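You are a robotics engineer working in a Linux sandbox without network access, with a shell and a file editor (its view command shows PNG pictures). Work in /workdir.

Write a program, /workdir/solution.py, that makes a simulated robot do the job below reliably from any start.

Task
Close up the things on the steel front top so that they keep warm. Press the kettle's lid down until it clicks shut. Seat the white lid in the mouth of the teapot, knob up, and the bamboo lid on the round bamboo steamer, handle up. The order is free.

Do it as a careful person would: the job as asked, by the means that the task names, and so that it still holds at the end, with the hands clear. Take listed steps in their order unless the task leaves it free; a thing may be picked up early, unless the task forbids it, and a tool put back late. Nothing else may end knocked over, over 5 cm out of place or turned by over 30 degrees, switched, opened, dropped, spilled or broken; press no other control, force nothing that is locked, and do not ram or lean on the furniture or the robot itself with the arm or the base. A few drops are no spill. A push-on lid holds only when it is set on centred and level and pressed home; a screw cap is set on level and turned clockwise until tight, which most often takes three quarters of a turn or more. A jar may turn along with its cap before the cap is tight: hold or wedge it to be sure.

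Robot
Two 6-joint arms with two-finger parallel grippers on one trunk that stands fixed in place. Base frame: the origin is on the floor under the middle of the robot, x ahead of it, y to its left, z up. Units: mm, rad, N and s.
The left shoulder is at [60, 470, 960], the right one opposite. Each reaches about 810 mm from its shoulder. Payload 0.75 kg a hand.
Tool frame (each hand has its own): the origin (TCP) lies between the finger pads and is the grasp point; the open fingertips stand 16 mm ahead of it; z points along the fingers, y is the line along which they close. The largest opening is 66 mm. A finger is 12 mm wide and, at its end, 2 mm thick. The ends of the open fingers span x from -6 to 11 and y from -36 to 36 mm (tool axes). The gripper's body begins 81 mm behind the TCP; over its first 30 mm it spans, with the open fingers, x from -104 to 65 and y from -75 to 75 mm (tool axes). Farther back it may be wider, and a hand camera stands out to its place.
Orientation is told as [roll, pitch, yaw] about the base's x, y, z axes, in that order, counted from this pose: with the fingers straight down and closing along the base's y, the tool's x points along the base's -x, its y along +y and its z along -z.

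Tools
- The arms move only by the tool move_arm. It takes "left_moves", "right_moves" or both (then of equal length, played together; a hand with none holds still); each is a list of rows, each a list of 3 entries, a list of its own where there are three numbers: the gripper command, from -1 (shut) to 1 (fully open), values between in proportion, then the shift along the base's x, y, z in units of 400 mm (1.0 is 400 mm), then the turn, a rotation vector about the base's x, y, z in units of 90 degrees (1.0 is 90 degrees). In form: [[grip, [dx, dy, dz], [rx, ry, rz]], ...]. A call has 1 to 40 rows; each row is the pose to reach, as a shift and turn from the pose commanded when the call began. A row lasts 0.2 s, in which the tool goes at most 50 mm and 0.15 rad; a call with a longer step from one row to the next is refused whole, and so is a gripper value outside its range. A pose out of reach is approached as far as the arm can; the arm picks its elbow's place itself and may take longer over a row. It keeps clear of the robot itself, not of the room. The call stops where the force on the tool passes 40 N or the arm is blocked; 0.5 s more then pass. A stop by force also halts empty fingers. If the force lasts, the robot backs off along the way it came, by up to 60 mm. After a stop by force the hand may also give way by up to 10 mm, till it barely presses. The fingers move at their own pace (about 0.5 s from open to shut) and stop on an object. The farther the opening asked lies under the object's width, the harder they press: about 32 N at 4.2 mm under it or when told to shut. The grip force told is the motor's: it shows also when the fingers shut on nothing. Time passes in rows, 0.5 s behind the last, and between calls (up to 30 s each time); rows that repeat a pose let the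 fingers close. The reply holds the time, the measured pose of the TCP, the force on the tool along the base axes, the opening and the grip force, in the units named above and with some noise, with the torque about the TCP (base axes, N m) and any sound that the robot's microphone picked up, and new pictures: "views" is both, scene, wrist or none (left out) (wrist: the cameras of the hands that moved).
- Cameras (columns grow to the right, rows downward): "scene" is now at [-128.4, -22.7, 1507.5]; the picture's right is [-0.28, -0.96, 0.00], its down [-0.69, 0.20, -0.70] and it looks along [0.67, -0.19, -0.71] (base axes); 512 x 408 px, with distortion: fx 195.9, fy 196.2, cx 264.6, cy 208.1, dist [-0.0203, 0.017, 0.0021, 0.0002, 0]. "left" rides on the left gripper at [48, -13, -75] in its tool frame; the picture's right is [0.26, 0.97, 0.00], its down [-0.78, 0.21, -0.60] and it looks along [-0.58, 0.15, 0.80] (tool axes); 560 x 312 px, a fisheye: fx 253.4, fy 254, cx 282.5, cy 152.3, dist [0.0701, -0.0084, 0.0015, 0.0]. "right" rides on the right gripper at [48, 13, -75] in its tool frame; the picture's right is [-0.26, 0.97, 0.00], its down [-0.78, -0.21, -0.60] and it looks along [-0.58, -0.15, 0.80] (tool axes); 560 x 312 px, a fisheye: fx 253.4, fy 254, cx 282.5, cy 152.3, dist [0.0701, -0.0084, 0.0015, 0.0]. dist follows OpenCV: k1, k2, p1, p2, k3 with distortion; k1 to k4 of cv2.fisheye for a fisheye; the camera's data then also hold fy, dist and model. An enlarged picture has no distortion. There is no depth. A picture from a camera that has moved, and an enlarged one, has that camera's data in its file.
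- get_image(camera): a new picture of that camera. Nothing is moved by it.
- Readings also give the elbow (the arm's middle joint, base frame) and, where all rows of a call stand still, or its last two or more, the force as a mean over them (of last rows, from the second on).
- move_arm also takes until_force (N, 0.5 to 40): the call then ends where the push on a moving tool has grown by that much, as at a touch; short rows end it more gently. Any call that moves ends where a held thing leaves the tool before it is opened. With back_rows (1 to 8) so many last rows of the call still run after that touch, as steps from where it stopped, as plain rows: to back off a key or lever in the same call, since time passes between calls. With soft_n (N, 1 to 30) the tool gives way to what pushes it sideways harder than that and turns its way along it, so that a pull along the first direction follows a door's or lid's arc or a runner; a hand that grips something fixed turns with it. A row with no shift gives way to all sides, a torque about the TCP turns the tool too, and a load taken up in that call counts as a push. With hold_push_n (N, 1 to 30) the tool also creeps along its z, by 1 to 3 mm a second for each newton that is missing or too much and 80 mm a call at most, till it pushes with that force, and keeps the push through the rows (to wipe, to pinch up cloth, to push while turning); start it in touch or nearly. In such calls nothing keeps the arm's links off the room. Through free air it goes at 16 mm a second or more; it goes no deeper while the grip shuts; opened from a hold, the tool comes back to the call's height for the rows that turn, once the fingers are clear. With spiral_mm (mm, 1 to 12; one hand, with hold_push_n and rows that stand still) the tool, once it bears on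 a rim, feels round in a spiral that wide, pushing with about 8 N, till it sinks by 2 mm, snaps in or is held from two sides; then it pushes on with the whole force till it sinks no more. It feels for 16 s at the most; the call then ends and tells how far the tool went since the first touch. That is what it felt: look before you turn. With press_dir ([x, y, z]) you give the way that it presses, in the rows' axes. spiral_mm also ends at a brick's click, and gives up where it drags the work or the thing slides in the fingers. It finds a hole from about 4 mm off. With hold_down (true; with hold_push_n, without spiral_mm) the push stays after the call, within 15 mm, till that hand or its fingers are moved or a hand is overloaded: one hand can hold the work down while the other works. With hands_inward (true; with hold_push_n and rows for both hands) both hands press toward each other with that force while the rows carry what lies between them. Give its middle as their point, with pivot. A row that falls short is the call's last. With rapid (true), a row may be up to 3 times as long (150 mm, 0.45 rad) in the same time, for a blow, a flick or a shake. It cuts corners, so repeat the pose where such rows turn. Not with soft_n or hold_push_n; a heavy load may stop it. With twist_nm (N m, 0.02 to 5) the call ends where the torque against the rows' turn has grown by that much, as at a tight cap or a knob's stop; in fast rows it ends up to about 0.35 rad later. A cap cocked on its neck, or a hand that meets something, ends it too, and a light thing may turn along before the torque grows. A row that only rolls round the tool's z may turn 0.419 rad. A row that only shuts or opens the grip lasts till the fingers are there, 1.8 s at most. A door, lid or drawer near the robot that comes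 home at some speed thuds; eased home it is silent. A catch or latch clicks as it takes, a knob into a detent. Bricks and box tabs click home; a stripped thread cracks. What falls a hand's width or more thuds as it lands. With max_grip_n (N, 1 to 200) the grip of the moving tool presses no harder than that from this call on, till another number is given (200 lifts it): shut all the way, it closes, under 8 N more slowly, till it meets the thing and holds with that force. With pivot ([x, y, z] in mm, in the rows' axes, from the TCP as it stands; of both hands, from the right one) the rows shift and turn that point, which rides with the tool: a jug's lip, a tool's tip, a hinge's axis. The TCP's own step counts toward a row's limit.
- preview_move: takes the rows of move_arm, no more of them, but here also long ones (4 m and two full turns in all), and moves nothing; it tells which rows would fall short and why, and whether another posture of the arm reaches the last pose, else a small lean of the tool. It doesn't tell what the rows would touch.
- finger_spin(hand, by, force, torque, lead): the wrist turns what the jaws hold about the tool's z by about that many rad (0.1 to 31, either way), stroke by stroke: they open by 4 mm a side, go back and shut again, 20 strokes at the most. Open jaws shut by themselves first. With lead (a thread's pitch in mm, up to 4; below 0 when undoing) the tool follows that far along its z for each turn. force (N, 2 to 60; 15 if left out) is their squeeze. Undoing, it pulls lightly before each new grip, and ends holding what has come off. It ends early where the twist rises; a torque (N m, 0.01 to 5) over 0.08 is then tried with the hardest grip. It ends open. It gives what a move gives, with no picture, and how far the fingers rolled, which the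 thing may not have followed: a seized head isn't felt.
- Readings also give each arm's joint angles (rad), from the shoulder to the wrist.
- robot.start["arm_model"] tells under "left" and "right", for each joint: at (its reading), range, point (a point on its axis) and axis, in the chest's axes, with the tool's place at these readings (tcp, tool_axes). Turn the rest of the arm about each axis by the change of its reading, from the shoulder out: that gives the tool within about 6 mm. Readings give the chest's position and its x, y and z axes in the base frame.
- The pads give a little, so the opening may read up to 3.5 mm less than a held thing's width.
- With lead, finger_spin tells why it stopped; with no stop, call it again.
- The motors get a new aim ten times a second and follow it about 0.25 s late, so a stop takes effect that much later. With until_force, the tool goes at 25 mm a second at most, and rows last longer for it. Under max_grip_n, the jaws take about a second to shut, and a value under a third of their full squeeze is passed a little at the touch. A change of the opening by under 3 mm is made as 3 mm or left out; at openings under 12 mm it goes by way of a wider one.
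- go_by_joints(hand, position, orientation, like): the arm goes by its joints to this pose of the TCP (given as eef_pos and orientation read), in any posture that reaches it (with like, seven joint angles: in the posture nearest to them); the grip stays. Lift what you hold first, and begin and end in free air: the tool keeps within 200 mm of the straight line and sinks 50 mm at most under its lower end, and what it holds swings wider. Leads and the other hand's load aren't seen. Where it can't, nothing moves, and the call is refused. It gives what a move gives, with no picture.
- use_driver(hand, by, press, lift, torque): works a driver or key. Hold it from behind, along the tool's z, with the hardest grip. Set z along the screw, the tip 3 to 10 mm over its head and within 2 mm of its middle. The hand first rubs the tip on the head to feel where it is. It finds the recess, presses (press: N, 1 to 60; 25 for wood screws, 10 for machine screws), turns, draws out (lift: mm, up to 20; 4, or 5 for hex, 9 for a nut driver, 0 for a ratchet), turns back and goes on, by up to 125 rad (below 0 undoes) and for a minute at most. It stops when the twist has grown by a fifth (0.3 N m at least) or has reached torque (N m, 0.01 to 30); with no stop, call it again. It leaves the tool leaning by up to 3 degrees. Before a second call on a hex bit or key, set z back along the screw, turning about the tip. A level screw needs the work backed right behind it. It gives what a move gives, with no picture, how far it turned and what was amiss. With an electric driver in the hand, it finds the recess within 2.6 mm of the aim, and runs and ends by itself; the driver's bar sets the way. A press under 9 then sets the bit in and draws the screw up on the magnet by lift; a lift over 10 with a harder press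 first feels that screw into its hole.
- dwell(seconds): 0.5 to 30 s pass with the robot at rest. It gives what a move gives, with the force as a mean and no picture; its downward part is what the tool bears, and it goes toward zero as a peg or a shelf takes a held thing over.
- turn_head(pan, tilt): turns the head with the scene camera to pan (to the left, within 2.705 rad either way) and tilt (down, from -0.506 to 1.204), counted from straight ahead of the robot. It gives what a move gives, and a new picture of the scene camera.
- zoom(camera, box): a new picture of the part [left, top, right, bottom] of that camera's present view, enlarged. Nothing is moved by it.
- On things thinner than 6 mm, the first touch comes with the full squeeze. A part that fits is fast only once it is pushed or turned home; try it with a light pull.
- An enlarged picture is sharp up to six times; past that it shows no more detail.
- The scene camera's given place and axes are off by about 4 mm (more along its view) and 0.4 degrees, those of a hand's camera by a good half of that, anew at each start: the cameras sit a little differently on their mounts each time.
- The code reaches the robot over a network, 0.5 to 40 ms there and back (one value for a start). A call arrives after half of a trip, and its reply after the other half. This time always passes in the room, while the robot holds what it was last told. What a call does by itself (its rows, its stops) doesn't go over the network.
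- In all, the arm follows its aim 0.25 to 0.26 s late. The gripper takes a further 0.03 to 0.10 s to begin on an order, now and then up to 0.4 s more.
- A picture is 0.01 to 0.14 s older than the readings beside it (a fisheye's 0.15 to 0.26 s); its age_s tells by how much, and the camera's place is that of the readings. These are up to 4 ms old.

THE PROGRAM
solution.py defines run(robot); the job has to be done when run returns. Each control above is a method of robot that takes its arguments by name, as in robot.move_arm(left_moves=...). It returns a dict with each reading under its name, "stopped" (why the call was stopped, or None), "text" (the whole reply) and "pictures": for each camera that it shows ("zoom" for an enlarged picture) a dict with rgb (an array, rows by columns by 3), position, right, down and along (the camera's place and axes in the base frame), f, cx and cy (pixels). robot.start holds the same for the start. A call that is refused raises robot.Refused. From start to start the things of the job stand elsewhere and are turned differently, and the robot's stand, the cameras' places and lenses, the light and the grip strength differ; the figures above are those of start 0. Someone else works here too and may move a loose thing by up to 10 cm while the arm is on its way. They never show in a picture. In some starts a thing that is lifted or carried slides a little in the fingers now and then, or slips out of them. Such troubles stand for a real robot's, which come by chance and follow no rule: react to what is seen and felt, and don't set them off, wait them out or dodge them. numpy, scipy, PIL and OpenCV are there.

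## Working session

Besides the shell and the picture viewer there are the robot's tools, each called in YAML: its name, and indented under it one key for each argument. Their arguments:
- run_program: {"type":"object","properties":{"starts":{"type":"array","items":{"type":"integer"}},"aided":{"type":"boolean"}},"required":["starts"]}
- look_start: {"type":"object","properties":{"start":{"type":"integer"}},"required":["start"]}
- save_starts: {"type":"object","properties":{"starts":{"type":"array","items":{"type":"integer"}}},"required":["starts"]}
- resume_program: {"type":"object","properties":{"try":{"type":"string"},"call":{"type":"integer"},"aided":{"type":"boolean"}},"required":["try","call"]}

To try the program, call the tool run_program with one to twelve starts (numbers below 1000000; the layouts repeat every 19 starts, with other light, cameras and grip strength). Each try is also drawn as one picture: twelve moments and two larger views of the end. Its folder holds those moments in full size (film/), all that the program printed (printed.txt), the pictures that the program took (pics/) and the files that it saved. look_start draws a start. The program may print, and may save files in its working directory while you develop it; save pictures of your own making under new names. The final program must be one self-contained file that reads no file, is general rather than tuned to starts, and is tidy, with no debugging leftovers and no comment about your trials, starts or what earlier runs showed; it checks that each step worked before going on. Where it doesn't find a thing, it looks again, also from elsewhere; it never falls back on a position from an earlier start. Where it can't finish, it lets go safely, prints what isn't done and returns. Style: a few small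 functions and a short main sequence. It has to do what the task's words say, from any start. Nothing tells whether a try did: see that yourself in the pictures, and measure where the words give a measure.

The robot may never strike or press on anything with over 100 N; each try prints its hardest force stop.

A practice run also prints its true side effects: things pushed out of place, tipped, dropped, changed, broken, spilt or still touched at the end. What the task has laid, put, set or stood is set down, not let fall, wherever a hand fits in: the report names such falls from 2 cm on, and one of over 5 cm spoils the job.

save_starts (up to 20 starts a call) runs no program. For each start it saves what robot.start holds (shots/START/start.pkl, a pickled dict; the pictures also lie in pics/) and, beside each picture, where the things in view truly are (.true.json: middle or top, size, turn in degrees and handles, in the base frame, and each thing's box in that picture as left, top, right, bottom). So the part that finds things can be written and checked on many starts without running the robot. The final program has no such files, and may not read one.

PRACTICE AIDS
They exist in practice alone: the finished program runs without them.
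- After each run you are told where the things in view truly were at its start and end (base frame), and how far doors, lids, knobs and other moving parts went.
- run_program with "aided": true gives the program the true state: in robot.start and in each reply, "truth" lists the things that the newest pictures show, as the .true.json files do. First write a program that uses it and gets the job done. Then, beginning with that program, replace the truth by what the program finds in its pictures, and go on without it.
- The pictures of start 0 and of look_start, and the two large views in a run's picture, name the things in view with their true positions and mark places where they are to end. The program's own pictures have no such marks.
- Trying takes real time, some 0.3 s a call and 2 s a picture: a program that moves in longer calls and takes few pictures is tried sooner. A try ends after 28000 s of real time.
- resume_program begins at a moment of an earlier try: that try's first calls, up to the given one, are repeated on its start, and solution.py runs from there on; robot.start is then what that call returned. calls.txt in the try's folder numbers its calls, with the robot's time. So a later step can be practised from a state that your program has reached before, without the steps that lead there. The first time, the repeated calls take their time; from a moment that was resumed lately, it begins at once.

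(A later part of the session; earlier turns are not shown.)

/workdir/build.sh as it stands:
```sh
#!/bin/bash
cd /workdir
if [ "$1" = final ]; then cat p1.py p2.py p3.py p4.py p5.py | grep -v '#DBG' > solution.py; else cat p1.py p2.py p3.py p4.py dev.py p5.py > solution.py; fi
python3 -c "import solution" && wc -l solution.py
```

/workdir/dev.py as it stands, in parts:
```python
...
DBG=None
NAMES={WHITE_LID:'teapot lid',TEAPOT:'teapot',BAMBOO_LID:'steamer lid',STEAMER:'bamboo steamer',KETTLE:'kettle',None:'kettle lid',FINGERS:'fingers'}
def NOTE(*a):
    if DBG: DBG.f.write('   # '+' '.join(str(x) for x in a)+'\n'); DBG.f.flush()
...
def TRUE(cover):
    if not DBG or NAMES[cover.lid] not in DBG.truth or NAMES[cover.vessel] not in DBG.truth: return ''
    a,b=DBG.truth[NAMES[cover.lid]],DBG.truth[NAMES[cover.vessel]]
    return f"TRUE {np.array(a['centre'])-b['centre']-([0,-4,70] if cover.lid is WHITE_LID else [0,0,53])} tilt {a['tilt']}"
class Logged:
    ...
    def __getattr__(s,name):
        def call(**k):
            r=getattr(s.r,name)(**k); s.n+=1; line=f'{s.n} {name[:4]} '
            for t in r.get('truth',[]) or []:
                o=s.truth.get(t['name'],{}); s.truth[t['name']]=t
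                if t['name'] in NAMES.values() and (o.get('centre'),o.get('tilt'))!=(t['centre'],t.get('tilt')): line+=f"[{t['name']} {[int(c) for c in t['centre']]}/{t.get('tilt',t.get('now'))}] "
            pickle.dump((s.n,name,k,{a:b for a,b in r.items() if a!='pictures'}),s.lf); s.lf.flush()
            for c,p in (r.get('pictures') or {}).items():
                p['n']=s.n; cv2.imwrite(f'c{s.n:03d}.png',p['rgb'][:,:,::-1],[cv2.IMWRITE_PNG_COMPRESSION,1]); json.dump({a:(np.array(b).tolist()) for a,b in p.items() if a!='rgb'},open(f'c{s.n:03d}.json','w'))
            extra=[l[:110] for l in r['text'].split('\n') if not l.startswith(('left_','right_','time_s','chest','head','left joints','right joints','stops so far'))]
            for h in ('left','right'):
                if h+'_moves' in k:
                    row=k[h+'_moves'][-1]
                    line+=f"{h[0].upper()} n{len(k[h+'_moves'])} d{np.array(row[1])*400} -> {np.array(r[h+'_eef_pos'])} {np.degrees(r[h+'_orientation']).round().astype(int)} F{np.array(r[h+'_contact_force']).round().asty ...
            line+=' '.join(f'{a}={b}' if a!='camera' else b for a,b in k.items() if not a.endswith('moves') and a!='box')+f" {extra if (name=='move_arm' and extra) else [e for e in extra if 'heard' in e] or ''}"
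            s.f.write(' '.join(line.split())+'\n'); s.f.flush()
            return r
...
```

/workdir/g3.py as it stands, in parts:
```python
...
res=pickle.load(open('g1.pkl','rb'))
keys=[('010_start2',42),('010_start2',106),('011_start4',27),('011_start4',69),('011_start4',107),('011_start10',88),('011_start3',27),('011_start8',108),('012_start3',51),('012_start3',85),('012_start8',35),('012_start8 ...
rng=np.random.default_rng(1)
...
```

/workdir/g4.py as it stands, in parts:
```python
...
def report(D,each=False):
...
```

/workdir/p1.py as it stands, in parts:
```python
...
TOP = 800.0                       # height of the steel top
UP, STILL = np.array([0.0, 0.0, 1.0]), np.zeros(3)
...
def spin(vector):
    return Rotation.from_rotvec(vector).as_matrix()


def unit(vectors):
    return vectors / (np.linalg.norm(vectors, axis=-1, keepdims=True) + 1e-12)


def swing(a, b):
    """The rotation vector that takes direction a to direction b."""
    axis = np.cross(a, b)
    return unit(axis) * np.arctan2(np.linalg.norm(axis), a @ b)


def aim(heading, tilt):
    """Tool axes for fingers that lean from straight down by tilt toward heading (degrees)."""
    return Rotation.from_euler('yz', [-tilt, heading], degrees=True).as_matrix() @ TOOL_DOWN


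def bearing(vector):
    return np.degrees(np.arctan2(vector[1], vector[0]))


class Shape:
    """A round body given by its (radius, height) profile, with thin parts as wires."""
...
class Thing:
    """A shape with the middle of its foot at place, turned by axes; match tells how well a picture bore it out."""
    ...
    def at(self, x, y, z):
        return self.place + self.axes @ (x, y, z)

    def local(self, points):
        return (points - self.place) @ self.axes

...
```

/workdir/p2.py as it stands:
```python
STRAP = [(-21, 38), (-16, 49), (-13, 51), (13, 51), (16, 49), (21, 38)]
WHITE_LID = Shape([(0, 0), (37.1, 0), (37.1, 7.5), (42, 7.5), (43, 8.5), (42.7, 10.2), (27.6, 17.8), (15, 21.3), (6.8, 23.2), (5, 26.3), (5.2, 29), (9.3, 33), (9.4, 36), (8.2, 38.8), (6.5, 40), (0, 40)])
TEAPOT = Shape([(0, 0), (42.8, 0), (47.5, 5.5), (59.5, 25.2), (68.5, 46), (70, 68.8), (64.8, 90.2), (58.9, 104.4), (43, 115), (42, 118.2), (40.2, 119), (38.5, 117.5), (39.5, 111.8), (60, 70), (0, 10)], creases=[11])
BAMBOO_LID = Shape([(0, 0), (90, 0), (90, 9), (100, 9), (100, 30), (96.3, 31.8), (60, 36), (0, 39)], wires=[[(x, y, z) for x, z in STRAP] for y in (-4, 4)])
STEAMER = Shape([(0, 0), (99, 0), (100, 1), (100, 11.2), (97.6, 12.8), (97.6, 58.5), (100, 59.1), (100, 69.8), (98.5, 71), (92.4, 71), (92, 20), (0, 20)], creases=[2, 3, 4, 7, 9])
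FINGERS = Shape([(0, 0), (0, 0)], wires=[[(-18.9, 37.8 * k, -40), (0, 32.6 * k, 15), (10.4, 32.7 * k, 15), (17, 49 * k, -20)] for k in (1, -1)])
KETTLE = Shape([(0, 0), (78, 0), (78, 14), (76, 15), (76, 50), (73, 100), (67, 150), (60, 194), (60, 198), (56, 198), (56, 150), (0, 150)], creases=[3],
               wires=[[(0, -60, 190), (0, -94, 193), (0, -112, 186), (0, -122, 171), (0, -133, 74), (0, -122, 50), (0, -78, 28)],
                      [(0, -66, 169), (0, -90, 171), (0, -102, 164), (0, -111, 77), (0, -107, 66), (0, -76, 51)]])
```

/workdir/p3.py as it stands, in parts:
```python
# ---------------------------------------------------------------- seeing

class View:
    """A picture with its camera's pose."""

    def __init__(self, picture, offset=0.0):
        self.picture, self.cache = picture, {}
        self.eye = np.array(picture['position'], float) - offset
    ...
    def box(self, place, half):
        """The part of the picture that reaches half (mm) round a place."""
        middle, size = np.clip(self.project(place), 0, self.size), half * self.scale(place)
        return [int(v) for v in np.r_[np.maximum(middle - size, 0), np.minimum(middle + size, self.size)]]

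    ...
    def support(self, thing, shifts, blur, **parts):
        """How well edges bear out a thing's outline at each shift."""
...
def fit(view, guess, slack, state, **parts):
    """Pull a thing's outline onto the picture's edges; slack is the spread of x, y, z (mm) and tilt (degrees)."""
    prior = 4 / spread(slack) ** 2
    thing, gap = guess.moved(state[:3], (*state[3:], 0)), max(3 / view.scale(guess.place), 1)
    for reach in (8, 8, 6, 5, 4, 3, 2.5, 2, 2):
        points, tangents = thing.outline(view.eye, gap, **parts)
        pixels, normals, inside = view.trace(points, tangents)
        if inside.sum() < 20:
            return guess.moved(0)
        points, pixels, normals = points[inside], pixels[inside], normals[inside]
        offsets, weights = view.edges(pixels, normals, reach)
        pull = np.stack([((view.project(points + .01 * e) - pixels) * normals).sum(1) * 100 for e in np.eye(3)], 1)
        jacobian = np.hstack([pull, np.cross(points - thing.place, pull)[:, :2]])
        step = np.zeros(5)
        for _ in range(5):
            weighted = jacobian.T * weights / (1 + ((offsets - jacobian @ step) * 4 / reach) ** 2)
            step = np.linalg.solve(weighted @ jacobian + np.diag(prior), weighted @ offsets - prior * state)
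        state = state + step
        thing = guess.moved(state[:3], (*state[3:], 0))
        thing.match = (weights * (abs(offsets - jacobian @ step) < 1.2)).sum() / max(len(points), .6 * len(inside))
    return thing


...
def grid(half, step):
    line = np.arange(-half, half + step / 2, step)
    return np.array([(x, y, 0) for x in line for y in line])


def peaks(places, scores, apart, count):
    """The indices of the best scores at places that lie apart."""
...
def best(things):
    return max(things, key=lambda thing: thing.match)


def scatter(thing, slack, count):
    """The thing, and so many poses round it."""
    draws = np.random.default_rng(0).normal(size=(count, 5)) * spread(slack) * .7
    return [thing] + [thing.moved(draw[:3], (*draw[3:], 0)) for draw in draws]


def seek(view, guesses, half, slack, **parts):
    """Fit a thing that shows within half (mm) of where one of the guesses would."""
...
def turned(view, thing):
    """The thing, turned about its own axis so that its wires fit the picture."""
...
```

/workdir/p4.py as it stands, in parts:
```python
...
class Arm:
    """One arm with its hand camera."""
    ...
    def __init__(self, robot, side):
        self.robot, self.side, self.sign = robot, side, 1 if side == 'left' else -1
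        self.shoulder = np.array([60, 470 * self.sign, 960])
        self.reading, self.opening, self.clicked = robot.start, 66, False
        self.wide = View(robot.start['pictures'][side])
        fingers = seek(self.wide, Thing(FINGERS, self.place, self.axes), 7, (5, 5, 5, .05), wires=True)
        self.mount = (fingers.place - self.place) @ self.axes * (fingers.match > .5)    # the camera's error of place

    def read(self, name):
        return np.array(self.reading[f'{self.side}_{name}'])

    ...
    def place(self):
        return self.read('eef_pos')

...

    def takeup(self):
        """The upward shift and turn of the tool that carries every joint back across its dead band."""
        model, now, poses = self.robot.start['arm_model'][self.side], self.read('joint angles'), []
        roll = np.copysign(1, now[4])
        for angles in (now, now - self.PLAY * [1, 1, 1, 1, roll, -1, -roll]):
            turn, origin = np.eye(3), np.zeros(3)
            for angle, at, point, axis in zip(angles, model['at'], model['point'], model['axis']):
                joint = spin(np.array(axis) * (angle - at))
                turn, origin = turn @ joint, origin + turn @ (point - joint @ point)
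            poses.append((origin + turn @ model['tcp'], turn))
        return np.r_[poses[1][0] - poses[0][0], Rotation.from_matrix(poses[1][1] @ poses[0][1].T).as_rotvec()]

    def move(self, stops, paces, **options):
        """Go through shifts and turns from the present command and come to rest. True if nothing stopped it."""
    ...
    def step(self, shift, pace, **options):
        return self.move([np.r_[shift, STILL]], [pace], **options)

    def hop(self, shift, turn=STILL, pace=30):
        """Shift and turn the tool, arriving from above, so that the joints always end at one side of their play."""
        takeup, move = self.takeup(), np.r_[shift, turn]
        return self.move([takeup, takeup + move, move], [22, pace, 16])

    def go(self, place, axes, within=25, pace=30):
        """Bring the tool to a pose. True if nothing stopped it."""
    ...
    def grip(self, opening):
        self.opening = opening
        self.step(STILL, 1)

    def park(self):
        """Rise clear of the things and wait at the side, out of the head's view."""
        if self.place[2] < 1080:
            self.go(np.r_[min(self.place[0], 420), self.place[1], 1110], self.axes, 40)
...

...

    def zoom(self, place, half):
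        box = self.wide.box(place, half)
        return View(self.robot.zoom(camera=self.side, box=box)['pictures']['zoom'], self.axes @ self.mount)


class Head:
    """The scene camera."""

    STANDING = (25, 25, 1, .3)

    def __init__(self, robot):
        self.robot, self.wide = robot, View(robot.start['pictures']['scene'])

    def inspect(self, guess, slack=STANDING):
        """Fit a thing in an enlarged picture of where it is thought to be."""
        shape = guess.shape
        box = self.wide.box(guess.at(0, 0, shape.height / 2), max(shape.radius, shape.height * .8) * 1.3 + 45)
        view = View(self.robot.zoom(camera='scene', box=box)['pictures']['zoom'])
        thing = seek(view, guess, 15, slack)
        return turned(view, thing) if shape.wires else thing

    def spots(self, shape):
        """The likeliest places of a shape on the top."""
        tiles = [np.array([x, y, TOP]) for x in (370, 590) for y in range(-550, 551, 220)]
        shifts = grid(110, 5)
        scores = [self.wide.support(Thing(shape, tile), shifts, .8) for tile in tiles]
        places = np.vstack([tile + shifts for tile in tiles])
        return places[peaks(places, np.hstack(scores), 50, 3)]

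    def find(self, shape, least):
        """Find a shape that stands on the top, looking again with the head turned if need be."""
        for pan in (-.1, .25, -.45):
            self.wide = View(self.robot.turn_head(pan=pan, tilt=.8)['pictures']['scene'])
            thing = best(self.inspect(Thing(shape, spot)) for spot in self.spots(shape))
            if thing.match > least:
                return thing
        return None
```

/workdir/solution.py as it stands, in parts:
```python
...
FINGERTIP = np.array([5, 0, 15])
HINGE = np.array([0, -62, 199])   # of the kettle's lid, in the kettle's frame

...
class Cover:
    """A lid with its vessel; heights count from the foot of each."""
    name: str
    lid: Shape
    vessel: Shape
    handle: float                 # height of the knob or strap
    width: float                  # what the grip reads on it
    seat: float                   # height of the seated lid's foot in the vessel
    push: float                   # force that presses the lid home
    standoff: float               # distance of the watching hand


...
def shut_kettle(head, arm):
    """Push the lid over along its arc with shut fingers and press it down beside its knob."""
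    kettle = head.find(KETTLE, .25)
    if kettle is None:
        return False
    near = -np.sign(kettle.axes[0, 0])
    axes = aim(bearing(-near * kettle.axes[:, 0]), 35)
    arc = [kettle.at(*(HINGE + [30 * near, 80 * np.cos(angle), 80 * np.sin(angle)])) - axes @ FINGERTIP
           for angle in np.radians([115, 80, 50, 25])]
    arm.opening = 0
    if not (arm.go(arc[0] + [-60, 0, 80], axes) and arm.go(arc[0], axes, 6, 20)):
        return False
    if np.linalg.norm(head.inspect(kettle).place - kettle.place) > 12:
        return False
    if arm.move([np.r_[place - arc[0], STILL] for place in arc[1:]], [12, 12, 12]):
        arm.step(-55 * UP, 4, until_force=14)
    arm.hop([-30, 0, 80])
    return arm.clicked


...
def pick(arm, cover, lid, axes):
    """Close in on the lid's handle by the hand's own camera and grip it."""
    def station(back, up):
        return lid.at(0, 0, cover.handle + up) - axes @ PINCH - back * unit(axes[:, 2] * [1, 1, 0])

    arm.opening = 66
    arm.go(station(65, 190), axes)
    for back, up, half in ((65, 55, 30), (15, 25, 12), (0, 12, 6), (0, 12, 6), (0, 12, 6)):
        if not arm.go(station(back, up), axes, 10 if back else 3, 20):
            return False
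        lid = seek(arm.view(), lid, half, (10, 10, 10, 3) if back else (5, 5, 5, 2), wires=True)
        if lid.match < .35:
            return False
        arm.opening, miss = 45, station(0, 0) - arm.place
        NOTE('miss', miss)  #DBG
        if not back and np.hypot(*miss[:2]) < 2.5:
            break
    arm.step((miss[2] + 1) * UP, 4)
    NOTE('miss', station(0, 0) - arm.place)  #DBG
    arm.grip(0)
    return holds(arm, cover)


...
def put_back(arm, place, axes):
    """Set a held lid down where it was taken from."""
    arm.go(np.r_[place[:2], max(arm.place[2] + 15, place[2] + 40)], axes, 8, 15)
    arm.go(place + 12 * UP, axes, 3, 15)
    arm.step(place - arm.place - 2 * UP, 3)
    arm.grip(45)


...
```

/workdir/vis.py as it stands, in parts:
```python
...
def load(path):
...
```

```bash
cd /workdir && python3 - <<'E'
s=open('p2.py').read()
a=s.index('STRAP =')
s=s[:a]+'''STRAP = [(-21, 38), (-16, 49), (-13, 51), (13, 51), (16, 49), (21, 38)]
FINGER = [(-18.9, 37.8, -40), (0, 32.6, 15), (10.4, 32.7, 15), (17, 49, -20)]
WHITE_LID = Shape([(0, 0), (36.7, 0), (36.7, 7.5), (41.5, 7.5), (42.5, 8.5), (42.2, 10.2), (27.3, 17.8), (15, 21.3),
                   (6.8, 23.2), (5, 26.3), (5.2, 29), (9.3, 33), (9.4, 36), (8.2, 38.8), (6.5, 40), (0, 40)])
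TEAPOT = Shape([(0, 0), (42.8, 0), (47.5, 5.5), (59.5, 25.2), (68.5, 46), (70, 68.8), (64.8, 90.2), (58.9, 104.4),
                (43, 115), (42, 118.2), (40.2, 119), (38.5, 117.5), (39.5, 111.8), (60, 70), (0, 10)], creases=[11])
BAMBOO_LID = Shape([(0, 0), (90, 0), (90, 9), (100, 9), (100, 30), (96.3, 31.8), (60, 36), (0, 39)],
                   wires=[[(x, y, z) for x, z in STRAP] for y in (-4, 4)])
STEAMER = Shape([(0, 0), (99, 0), (100, 1), (100, 11.2), (97.6, 12.8), (97.6, 58.5), (100, 59.1), (100, 69.8),
                 (98.5, 71), (92.4, 71), (92, 20), (0, 20)], creases=[2, 3, 4, 7, 9])
KETTLE = Shape([(0, 0), (78, 0), (78, 14), (76, 15), (76, 50), (73, 100), (67, 150), (60, 194), (60, 198), (56, 198),
                (56, 150), (0, 150)], creases=[3],
               wires=[[(0, -60, 190), (0, -94, 193), (0, -112, 186), (0, -122, 171), (0, -133, 74), (0, -122, 50),
                       (0, -78, 28)],
                      [(0, -66, 169), (0, -90, 171), (0, -102, 164), (0, -111, 77), (0, -107, 66), (0, -76, 51)]])
FINGERS = Shape([(0, 0), (0, 0)], wires=[FINGER, np.multiply(FINGER, (1, -1, 1))])

'''
open('p2.py','w').write(s)
E
export OMP_NUM_THREADS=1; ONLY=teapot python3 g4.py D3.pkl 012_start0 012_start3 012_start6 012_start8 012_start10 011_start4; python3 - <<'E'
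from g4 import *
D=pickle.load(open('D2.pkl','rb'))
report([d for d in D if d['run'] in('012_start0','012_start10') and d['vname']!='teapot'],True)
E
```

```text
teapot 012_start0 4 med [ 0.4 -0.1  1.3  0.2 65.3 70. ] sd [0.6 0.6 0.2 0.2] min [63.  58.4]
teapot 012_start3 4 med [ 0.9 -0.2  1.1  0.  63.3 70.9] sd [1.3 0.2 0.5 0.3] min [54.9 60.9]
teapot 012_start6 8 med [ 0.1  0.2  1.5  0.2 66.2 63.4] sd [1.1 0.3 0.6 0.3] min [58.7 45.5]
teapot 012_start8 9 med [ 0.2  0.3  1.2  0.3 65.4 69.6] sd [1.  0.4 0.4 0.5] min [59.9 60.1]
teapot 012_start10 4 med [ 0.9  0.4  0.9  0.3 60.1 61.4] sd [1.2 0.4 0.5 0.4] min [57.5 59.2]
teapot 011_start4 6 med [ 1.4 -0.6  1.3  0.  62.5 69.5] sd [0.5 0.2 0.7 0.6] min [54.9 67.7]
ALL [0.66, -0.01, 1.21, 0.17, 63.8, 67.47] [0.46, 0.33, 0.16, 0.11, 2.09, 3.63]
22.311366081237793 35
     72 [ 0.6 -0.1  0.2  0.  68.6 71.9] [  4.  -14.  126.5]
     74 [ 0.7  0.3  0.3 -0.9 65.8 70. ] [  5.   -6.  106.5]
     76 [ 0.3  0.5  0.7 -0.3 65.9 73.8] [  6.   -9.  103.5]
     78 [  1.8   0.4 -15.6   0.2  63.6  42.9] [ 8.  -8.  94.5]
     80 [-0.1  0.1 -0.2  0.7 67.8 75.3] [  9.  -15.  103.5]
     82 [ 0.9 -0.1 -0.4  0.1 67.5 65.8] [  2.  -10.  111.5]
     84 [ 0.8 -0.1  0.5  0.2 66.1 66.2] [  5.   -5.  112.5]
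     86 [ 0.3  0.3 -0.  -0.1 65.3 71.5] [  6.   -8.  105.5]
     88 [-0.3 -0.2  0.3 -0.3 65.5 72.2] [  9.   -8.  105.5]
     90 [ 0.  -0.1 -0.3 -0.9 66.4 72.1] [  7.  -11.  103.5]
     92 [  0.7  -0.6 -16.5  -0.8  63.4  43.2] [  9.  -10.   94.5]
     125 [ 0.   0.4  0.4 -0.6 70.1 71.1] [  6.  -16.  131.5]
     127 [ 0.2  0.3  0.7 -0.4 66.7 71. ] [  4.   -4.  105.5]
     129 [ 0.4 -0.1  0.5 -0.  65.6 71.4] [  8.   -8.  104.5]
     131 [ 12.3  -3.5 -25.3   3.1  65.8  50.3] [ 8.  -7.  94.5]
     133 [ 0.6 -0.3  0.3  0.8 67.3 72.4] [  5.  -11.  107.5]
     135 [ 0.8 -0.8 -0.4 -0.5 63.8 67.7] [  2.   -4.  112.5]
     137 [ 0.8 -0.4  0.  -0.4 64.9 67.3] [  7.   -7.  107.5]
     139 [ 0.5 -0.3  0.4 -0.1 65.4 66.8] [  7.   -7.  108.5]
     141 [ 0.1 -0.8 -0.1 -0.8 65.5 70.4] [  8.   -9.  103.5]
     143 [ -0.8  -0.3 -11.2  -2.   64.3  44.5] [ 9.  -8.  94.5]
     145 [-0.  -0.1 -0.4  0.9 67.6 74.1] [  5.  -12.  104.5]
     147 [ 0.1  0.2  0.1  0.1 64.2 61.2] [  2.   -1.  114.5]
     149 [ 0.4  0.2 -0.4  0.1 65.9 61. ] [  3.   -3.  116.5]
     151 [ 0.1 -0.1  0.1 -0.9 65.  59.4] [  3.    0.  115.5]
     153 [ 0.1  0.4  0.3 -0.9 65.8 59.5] [  6.    1.  112.5]
     155 [ 0.3 -0.7  0.5 -0.6 63.4 61.8] [  3.    7.  114.5]
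     157 [ 1.4  0.4  0.  -0.2 53.  71.2] [ 1.   6.  93.5]
     187 [ 0.6  0.5  0.1 -0.4 69.4 68.8] [  7.  -12.  127.5]
     189 [ 0.8  0.2 -0.  -0.4 66.3 62.9] [  1.   -3.  120.5]
     191 [ 0.6 -0.4 -0.4 -0.7 65.6 68.3] [  1.    0.  110.5]
     193 [ 0.3  0.1 -0.1 -0.7 65.9 65.6] [  3.   -8.  117.5]
     195 [ 0.7 -0.1  0.3 -0.6 64.9 61.7] [  1.   -1.  114.5]
     197 [ 1.2 -0.3  0.3 -0.6 59.4 77. ] [ 1.   1.  93.5]
     200 [ 0.1 -0.7 -0.3  0.3 60.6 84.7] [ 1.   1.  88.5]
bamboo steamer 012_start0 35 med [ 0.4 -0.1  0.  -0.4 65.6 68.3] sd [2.  0.7 5.8 0.8] min [53.  42.9]
     120 [ 0.1 -0.3  0.4  0.  72.4 65.9] [ -2.   -8.  128.5]
     122 [-0.3 -0.4  1.   0.2 72.2 63.3] [ 11.   -7.  109.5]
     124 [-0.3 -0.4  0.5 -0.1 72.1 68.6] [  9.   -8.  105.5]
     126 [ 0.5 -0.7  0.2  0.2 72.4 76.9] [11.  -6.  94.5]
     128 [-0.1 -1.1  0.4  0.  73.4 69.9] [  8.  -11.  102.5]
     130 [ 0.1 -1.   0.4  0.  72.3 66.2] [  7.   -5.  108.5]
     132 [ 0.  -1.1  0.3 -0.8 71.3 64.8] [  8.   -7.  106.5]
     134 [ 0.8 -0.5 -0.   0.4 72.  78. ] [10.  -5.  94.5]
     136 [-0.2  0.  -0.6  0.1 73.  68.2] [  7.  -12.  106.5]
     138 [ 0.4  0.2 -0.4 -0.4 71.3 65.5] [  6.   -6.  108.5]
     140 [ 0.9 -0.1  0.5 -0.2 71.6 65.1] [  8.   -7.  108.5]
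     142 [ 0.  -0.2 -0.4 -0.9 71.6 65. ] [  7.   -7.  105.5]
     144 [ 1.   0.3 -0.4  0.4 68.6 78.3] [ 7.  -7.  94.5]
     174 [ 0.6 -0.1 -0.1 -0.  73.6 66.5] [ -1.   -7.  129.5]
     176 [ 0.3 -0.6  0.8 -0.5 71.7 64. ] [  9.   -5.  108.5]
     178 [ 0.7 -0.7 -0.1 -0.1 73.3 69. ] [  9.   -9.  104.5]
     180 [ 0.7 -0.6 -0.1 -0.8 72.  69. ] [  9.   -8.  103.5]
     182 [-6.8  2.2 -5.1 -0.8 70.  44.5] [11.  -6.  94.5]
     184 [ 0.8 -0.6  0.2  0.8 74.1 72.6] [ 16.  -16.  103.5]
     186 [ 0.7 -0.2  0.1 -0.2 71.3 57.6] [  2.    1.  115.5]
     216 [-0.1 -0.4  0.   0.5 73.  66.5] [ -2.   -7.  129.5]
     218 [ 0.1 -0.5  0.2  0.5 72.3 65.4] [  4.   -2.  106.5]
     220 [ 0.6 -1.  -0.3  0.5 71.4 67.4] [  1.    0.  105.5]
     222 [-0.1  0.2 -0.4  0.2 68.  79.2] [ 1.   0.  88.5]
     225 [ 0.7 -0.5 -0.2  0.3 67.5 85.3] [ 3.  -2.  88.5]
bamboo steamer 012_start10 25 med [ 0.3 -0.4  0.   0.  72.  66.5] sd [1.4 0.6 1.1 0.5] min [67.5 44.5]
ALL [0.37, -0.25, 0.02, -0.16, 68.82, 67.41] [0.07, 0.17, 0.01, 0.19, 3.18, 0.86]
```

```bash
cd /workdir && python3 - <<'E'
s=open('p4.py').read()
s=s.replace("fingers = seek(self.wide, Thing(FINGERS, self.place, self.axes), 7, (5, 5, 5, .05), wires=True)","fingers = seek(self.wide, [Thing(FINGERS, self.place, self.axes)], 7, (5, 5, 5, .05), wires=True)")
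s=s.replace("return self.move([takeup, takeup + move, move], [22, pace, 16])","return self.move([takeup, takeup + move, takeup + move, move], [22, pace, pace, 16])")
s=s.replace("    def zoom(self, place, half):\n        box = self.wide.box(place, half)\n        return View(self.robot.zoom(camera=self.side, box=box)['pictures']['zoom'], self.axes @ self.mount)",
"    def zoom(self, vessel):\n        \"\"\"An enlarged picture of a vessel's mouth.\"\"\"\n        box = self.wide.box(vessel.at(0, 0, vessel.shape.height), vessel.shape.radius * .7 + 60)\n        return View(self.robot.zoom(camera=self.side, box=box)['pictures']['zoom'], self.axes @ self.mount)")
a=s.index('class Head:')
s=s[:a]+'''class Head:
    """The scene camera."""

    def __init__(self, robot):
        self.robot, self.wide = robot, View(robot.start['pictures']['scene'])

    def glances(self):
        """Look at the top, and each time round from a new angle."""
        for pan in (-.1, .25, -.45):
            self.wide = View(self.robot.turn_head(pan=pan, tilt=.8)['pictures']['scene'])
            yield pan

    def inspect(self, guesses, half=15, slack=STANDING):
        """Fit a thing in an enlarged picture of where it is thought to be."""
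        shape = guesses[0].shape
        middles = np.array([guess.at(0, 0, shape.height / 2) for guess in guesses])
        size = np.ptp(middles, axis=0).max() / 2 + max(shape.radius, shape.height * .8) * 1.3 + 45
        view = View(self.robot.zoom(camera='scene', box=self.wide.box(middles.mean(0), size))['pictures']['zoom'])
        thing = seek(view, guesses, half, slack)
        return turned(view, thing) if shape.wires else thing

    def find(self, shape, enough):
        """The best fit of a shape that stands on the top; the search ends at a match that is good enough."""
        tiles = [np.array([x, y, TOP]) for x in (370, 590) for y in range(-550, 551, 220)]
        shifts, found = grid(110, 5), []
        scores = np.hstack([self.wide.support(Thing(shape, tile), shifts, .8) for tile in tiles])
        places = np.vstack([tile + shifts for tile in tiles])
        for spot in places[peaks(places, scores, 50, 4)]:
            found.append(self.inspect([Thing(shape, spot)]))
            if found[-1].match > enough:
                break
        return best(found)

'''
open('p4.py','w').write(s)
s=open('p3.py').read()
s=s.replace('''# ---------------------------------------------------------------- seeing

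''','''# ---------------------------------------------------------------- seeing

# How far a thing may be from a guess: along x, y and z (mm), and in tilt (degrees).
STANDING, FIRM, NEAR, ROUGH, LOOSE = (25, 25, 1, .3), (3, 3, 2, .3), (6, 6, 6, 3), (15, 15, 15, 3), (15, 15, 15, 9)


''')
s=s.replace('''"""Pull a thing's outline onto the picture's edges; slack is the spread of x, y, z (mm) and tilt (degrees)."""''','''"""Pull a thing's outline onto the picture's edges, beginning at a shift and tilt (state) from the guess."""''')
open('p3.py','w').write(s)
E
cat > p5.py <<'E'

# ---------------------------------------------------------------- the job

PINCH = np.array([3.5, 0, 7])     # the middle of the fingers' gripping faces, in tool axes
FINGERTIP = np.array([5, 0, 15])
HINGE = np.array([0, -62, 199])   # of the kettle's lid, in the kettle's frame


@dataclass
class Cover:
    """A lid with its vessel; heights count from the foot of each."""
    lid: Shape
    vessel: Shape
    handle: float                 # height of the knob or strap
    width: float                  # what the grip reads on it
    seat: float                   # height of the seated lid in the vessel
    standoff: float               # distance of the watching camera
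    perches: list                 # how a fallen lid can rest on or against the vessel: radius, height, outward tilt


TEAPOT_COVER = Cover(WHITE_LID, TEAPOT, 36, 18, 110.5, 290, [(3, 113, -5), (10, 114, -15), (20, 118, 0)])
STEAMER_COVER = Cover(BAMBOO_LID, STEAMER, 50, 7.5, 63.5, 390,
                      [(15, 67, -2), (50, 67, -2), (85, 67, -2), (120, 55, 37), (150, 44, 29), (180, 35, 23)])


def shut_kettle(head, arm):
    """Push the lid over along its arc with shut fingers and press it down beside its knob."""
    for _ in head.glances():
        if (kettle := head.find(KETTLE, .3)).match > .25:
            break
    else:
        return False
    near = -np.sign(kettle.axes[0, 0])
    axes = aim(bearing(-near * kettle.axes[:, 0]), 35)
    arc = [kettle.at(*(HINGE + [30 * near, 80 * np.cos(angle), 80 * np.sin(angle)])) - axes @ FINGERTIP
           for angle in np.radians([115, 80, 50, 25])]
    arm.opening = 0
    if not (arm.go(arc[0] + [-60, 0, 80], axes) and arm.go(arc[0], axes, 6, 20)):
        return False
    if np.linalg.norm(head.inspect([kettle]).place - kettle.place) > 12:
        return False
    if arm.move([np.r_[place - arc[0], STILL] for place in arc[1:]], [12, 12, 12]):
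        arm.step(-55 * UP, 4, until_force=14)
    arm.hop([-30, 0, 80])
    return arm.clicked


def survey(head, cover):
    """Find a vessel and its lid, which may stand on the top or rest on the vessel."""
    outward = [np.array([np.cos(angle), np.sin(angle), 0]) for angle in np.radians(range(0, 360, 20))]
    for _ in head.glances():
        vessel, lid = head.find(cover.vessel, .5), head.find(cover.lid, .65)
        if lid.match < .65:
            perches = [Thing(cover.lid, vessel.place + r * out + z * UP, spin(np.cross(UP, out) * np.radians(tilt)))
                       for r, z, tilt in cover.perches for out in outward]
            rough = [head.inspect(perches, .3 * cover.lid.radius, LOOSE), lid]
            lid = best(head.inspect(scatter(guess, LOOSE, 40), 15, LOOSE) for guess in rough)
        if vessel.match > .3 and lid.match > .5:
            return vessel, lid
    return None, None


def postures(arm, cover, vessel, lid):
    """The tool's axes for taking the lid, were it level, and for seating it."""
    if cover.lid.wires:
        level = spin(swing(lid.axes[:, 2], UP)) @ lid.axes
        return aim((bearing(level[:, 0]) + 55) % 180 - 55, 20), aim(bearing(vessel.place - arm.shoulder), 20)
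    hover = vessel.at(0, 0, vessel.shape.height + 70) - arm.shoulder
    tilt = next((t for t in range(30, 55) if np.linalg.norm(hover - 200 * aim(-15, t)[:, 2]) < 555), 55)
    return aim(-15, tilt), aim(-15, tilt)


def holds(arm, cover):
    return abs(arm.read('grip_width') - cover.width) < 4


def pick(arm, cover, lid, axes):
    """Close in on the lid's handle by the hand's own camera and grip it."""
    def station(back, up):
        return lid.at(0, 0, cover.handle + up) - axes @ (PINCH + back * np.array([-.3, 0, .95]))

    arm.opening = 66
    arm.go(np.r_[station(90, 0)[:2], 1040], axes)
    for back, up, half in ((90, 0, 30), (15, 18, 12), (0, 12, 6), (0, 12, 6), (0, 12, 6)):
        if not arm.go(station(back, up), axes, 10 if back else 3, 20):
            return False
        slack = ROUGH if back else NEAR
        lid = seek(arm.view(), scatter(lid, slack, 6), half, slack, wires=True)
        if lid.match < .4:
            return False
        arm.opening, miss = 45, station(0, 12) - arm.place
        NOTE('miss', miss)  #DBG
        if not back and np.linalg.norm(np.cross(miss, lid.axes[:, 2])) < 2.5:
            break
    arm.step(lid.axes[:, 2] * (lid.axes[:, 2] @ miss - 11), 4)
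    NOTE('miss', station(0, 0) - arm.place)  #DBG
    arm.grip(0)
    return holds(arm, cover)


def watch(watcher, cover, vessel, extra=0):
    """Take a picture from where the vessel's rim shows clear of the fingers."""
    rim = vessel.at(0, 0, vessel.shape.height)
    axes = aim(bearing(rim - watcher.shoulder), 43)
    camera = rim - axes @ unit(np.array([-.34, .13 * watcher.sign, .93])) * (cover.standoff + extra)
    watcher.opening = 66
    watcher.go(camera + axes @ (-48, 13 * watcher.sign, 75), axes)
    return watcher.view()


def follow(watcher, cover, vessel):
    """Look from farther off for a vessel that may have been moved."""
    seen = seek(watch(watcher, cover, vessel, 150), scatter(vessel, (80, 80, 5, 1), 80), 30, ROUGH)
    seen = seek(watcher.zoom(seen), scatter(seen, ROUGH, 30), 15, ROUGH)
    return Thing(cover.vessel, np.r_[seen.place[:2], TOP]) if seen.match > .4 else vessel


class Fitting:
    """A held lid over its vessel, as the camera of the other hand sees the two."""

    def __init__(self, arm, watcher, cover, vessel):
        self.arm, self.watcher, self.cover = arm, watcher, cover
        lid = Thing(cover.lid, arm.place + arm.axes @ PINCH - cover.handle * UP)
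        seen = seek(watch(watcher, cover, vessel), scatter(vessel, ROUGH, 8), 30, ROUGH, behind=[lid])
        self.lid = lid.moved(seen.place - vessel.place)
        self.vessel = seek(watcher.zoom(seen), scatter(seen, ROUGH, 30), 15, ROUGH, behind=[self.lid])

    @property
    def offset(self):
        """The lid's place, counted from its seat."""
        return self.vessel.local(self.lid.place) - self.cover.seat * UP

    @property
    def lean(self):
        return swing(self.vessel.axes[:, 2], self.lid.axes[:, 2])

    @property
    def seated(self):
        return self.offset[2] < 2.2 and np.linalg.norm(self.lean) < .04 and np.hypot(*self.offset[:2]) < 7

    def sight(self):
        """Fit both in a new picture. True if it bears them out."""
        view = self.watcher.zoom(self.vessel)
        for slack, count in ((NEAR, 12), (LOOSE, 60)):
            lid = seek(view, scatter(self.lid, slack, count), slack[0] * 1.3, slack, behind=[self.vessel])
            if lid.match > .55:
                break
        self.lid, self.vessel = lid, seek(view, [self.vessel], 5, FIRM, behind=[lid])
        NOTE('off', self.offset, 'lean', np.degrees(self.lean), TRUE(self.cover))  #DBG
        return min(self.lid.match, self.vessel.match) > .4

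    def centre(self, goal):
        """Bring the lid level to an offset from its seat."""
        for _ in range(7):
            miss, turn = goal - self.offset, -self.lean * (np.linalg.norm(self.lean) > .025)
            if np.hypot(*miss[:2]) < 1.5 and abs(miss[2]) < 6 and np.linalg.norm(turn) < .04:
                return True
            before, sweep = self.arm.place, np.cross(turn, self.cover.handle * UP)
            moved = self.arm.hop(self.vessel.axes @ miss + sweep, turn, 8)
            self.lid = self.lid.moved(self.arm.place - before - sweep, turn)
            if not (moved and holds(self.arm, self.cover) and self.sight()):
                break
        return False

    def lower(self):
        before = self.arm.place
        moved = self.arm.step(-(self.offset[2] + 4) * UP, 3)
        self.lid = self.lid.moved(self.arm.place - before)
        return moved and holds(self.arm, self.cover) and self.sight()

    def release(self):
        """Press the lid home, let go, and see that it stays seated."""
        self.arm.move([np.zeros(6)] * 5, [1] * 5, hold_push_n=12, press_dir=[0, 0, -1])
        self.arm.grip(40)
        self.arm.hop(25 * UP - 25 * self.arm.axes[:, 2], pace=10)
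        return self.sight() and self.seated

    def seat(self):
        """Lower the lid into the mouth; where it bears on the rim, try again a little nearer or farther."""
        if self.vessel.match < .5 or not self.sight():
            return False
        clear = (self.vessel.shape.height - self.cover.seat + 9) * UP
        ahead = unit(self.vessel.local(self.watcher.wide.eye) * [1, 1, 0])
        for bias in (0, 0, 2.5, -2.5):
            if not (self.centre(clear + bias * ahead) and self.lower()):
                return False
            if self.seated:
                return self.release()
        return False


def put_back(arm, place, axes):
    """Set a held lid down where it was taken from."""
    arm.go(np.r_[place[:2], max(arm.place[2] + 15, place[2] + 40)], axes, 8, 15)
    arm.go(place + 12 * UP, axes, 3, 15)
    arm.step(place - arm.place - 2 * UP, 3)


def put_on(head, arm, watcher, cover):
    """Take the lid with one hand and seat it under the eye of the other."""
    vessel, lid = survey(head, cover)
    if lid is None:
        return False
    level, axes = postures(arm, cover, vessel, lid)
    if not pick(arm, cover, lid, spin(swing(UP, lid.axes[:, 2])) @ level):
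        arm.grip(45)
        return False
    taken, done = (arm.place, arm.axes), False
    above = (vessel.shape.height + cover.handle + 28) * UP - axes @ PINCH
    arm.go(np.r_[arm.place[:2], TOP + above[2]], level, 15, 15)
    if FAKE(arm, cover, vessel.place + above, axes): return False  #DBG
    for _ in range(3):
        if not (holds(arm, cover) and arm.go(vessel.place + above, axes, 15, 15)):
            break
        done = Fitting(arm, watcher, cover, vessel).seat()
        if holds(arm, cover):
            vessel = follow(watcher, cover, vessel)
    watcher.park()
    if holds(arm, cover):
        put_back(arm, *taken)
        arm.grip(45)
    return done


def run(robot):
    robot = Logged(robot)  #DBG
    head, left, right = Head(robot), Arm(robot, 'left'), Arm(robot, 'right')
    jobs = {"the kettle's lid": lambda: shut_kettle(head, left),
            "the teapot's lid": lambda: put_on(head, left, right, TEAPOT_COVER),
            "the steamer's lid": lambda: put_on(head, right, left, STEAMER_COVER)}
    for name, job in jobs.items():
        if SKIP(name): continue  #DBG
        for _ in range(8):
            left.park()
            right.park()
            done = job()
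            NOTE('RESULT', name, done)  #DBG
            print(name, done)  #DBG
            if done:
                break
        else:
            print('Not done:', name)
    left.park()
    right.park()
E
cat >> dev.py <<'E'
DROPS={}
SKIPS=()
def SKIP(name): return any(s in name for s in SKIPS)
def FAKE(arm,cover,goal,axes):
    todo=DROPS.get(NAMES[cover.lid])
    if not todo: return False
    back,side,down=todo.pop(0); u=unit((arm.place-goal)*[1,1,0]) if np.hypot(*(arm.place-goal)[:2])>3 else np.array([0,-1.,0])
    arm.go(goal+back*u+side*np.cross(UP,u),axes,15,15)
    if down: arm.hop(-down*UP)
    NOTE('FAKE DROP',back,side,down); arm.grip(45); return True


E
python3 - <<'E'
s=open('/workdir/dev.py').read()
s=s.replace("DROPS={}","DROPS={'teapot lid':[(8,0,15),(15,5,0)],'steamer lid':[(150,0,0),(60,10,0),(10,0,10)]}")
open('/workdir/dev.py','w').write(s)
E
./build.sh
```

```text
692 solution.py
```

```bash
cd /workdir && python3 - <<'E'
s=open('p5.py').read()
s=s.replace('''def holds(arm, cover):
    return abs(arm.read('grip_width') - cover.width) < 4


''','')
s=s.replace("    return holds(arm, cover)\n","    return abs(arm.read('grip_width') - cover.width) < 4\n")
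s=s.replace("holds(self.arm, self.cover)","self.arm.holding").replace("holds(arm, cover)","arm.holding")
open('p5.py','w').write(s)
s=open('p4.py').read()
s=s.replace('''    def takeup(self):''','''    @property
    def holding(self):
        return self.opening == 0 and self.read('grip_width') > 3

    def takeup(self):''')
open('p4.py','w').write(s)
E
./build.sh; grep -n "holds\|holding" p5.py
```

```text
692 solution.py
157:            if not (moved and self.arm.holding and self.sight()):
165:        return moved and self.arm.holding and self.sight()
209:        if not (arm.holding and arm.go(vessel.place + above, axes, 15, 15)):
212:        if arm.holding:
215:    if arm.holding:
```

run_program:
  starts: [2,1]
  aided: true

```text
start 2: the program ran to its end; ended at 521 s after 242 calls; force stops 0; side effects: none; picture: runs/013_start2/film.png
truly, at the start (base frame, mm): kettle lid middle [511.0, 257.0, 1056.0], turned to 81.8 degrees (shut 0.0, open 82.0); teapot lid middle [420.0, 150.0, 820.0], turned -90.0 degrees; teapot middle [540.0, 94.0, 859.0], turned -90.0 degrees; steamer lid middle [427.0, -399.0, 826.0], turned 85.0 degrees; bamboo steamer middle [460.0, -140.0, 836.0], turned -90.0 degrees
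truly, at the end (base frame, mm): kettle lid middle [511.0, 307.0, 999.0], turned to -0.0 degrees (shut 0.0, open 82.0); teapot lid middle [543.0, 86.0, 929.0], turned -88.0 degrees; teapot middle [542.0, 92.0, 859.0], turned -89.0 degrees; steamer lid middle [464.0, -141.0, 889.0], turned 37.0 degrees; bamboo steamer middle [462.0, -137.0, 836.0], turned -90.0 degrees; kettle middle [510.0, 279.0, 898.0], turned -90.0 degrees; kettle switch middle [414.0, 255.0, 822.0], turned to 0.0 degrees (shut 0.0, open 14.0)
truly, parts that move: kettle lid turns from 0 (shut) to 82 (open) degrees: 81.8 at the start, -0 to 81.8 on the way, -0 at the end; kettle switch turns from 0 (shut) to 14 (open) degrees: 0 at the start, 0 to 0 on the way, 0 at the end
the kettle's lid True
the teapot's lid False
the teapot's lid False
the teapot's lid True
the steamer's lid False
the steamer's lid False
the steamer's lid False
the steamer's lid False
the steamer's lid True

start 1: the program ran to its end; ended at 518 s after 282 calls; force stops 0; side effects: none; picture: runs/013_start1/film.png
truly, at the start (base frame, mm): kettle lid middle [561.0, 257.0, 1056.0], turned to 81.8 degrees (shut 0.0, open 82.0); teapot lid middle [445.0, 73.0, 820.0], turned -53.0 degrees; teapot middle [590.0, 94.0, 859.0], turned -90.0 degrees; steamer lid middle [500.0, -401.0, 826.0], turned -141.0 degrees; bamboo steamer middle [510.0, -140.0, 836.0], turned -90.0 degrees
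truly, at the end (base frame, mm): kettle lid middle [561.0, 307.0, 999.0], turned to -0.0 degrees (shut 0.0, open 82.0); teapot lid middle [590.0, 88.0, 930.0], turned -54.0 degrees; teapot middle [590.0, 94.0, 859.0], turned -90.0 degrees; steamer lid middle [510.0, -133.0, 889.0], turned -142.0 degrees; bamboo steamer middle [510.0, -138.0, 836.0], turned -90.0 degrees
truly, parts that move: kettle lid turns from 0 (shut) to 82 (open) degrees: 81.8 at the start, -0 to 81.8 on the way, -0 at the end; kettle switch turns from 0 (shut) to 14 (open) degrees: 0 at the start, 0 to 0 on the way, 0 at the end
the kettle's lid True
the teapot's lid False
the teapot's lid False
the teapot's lid False
the teapot's lid False
the teapot's lid False
the teapot's lid False
the teapot's lid False
the teapot's lid False
Not done: the teapot's lid
the steamer's lid False
the steamer's lid False
the steamer's lid False
the steamer's lid True
```

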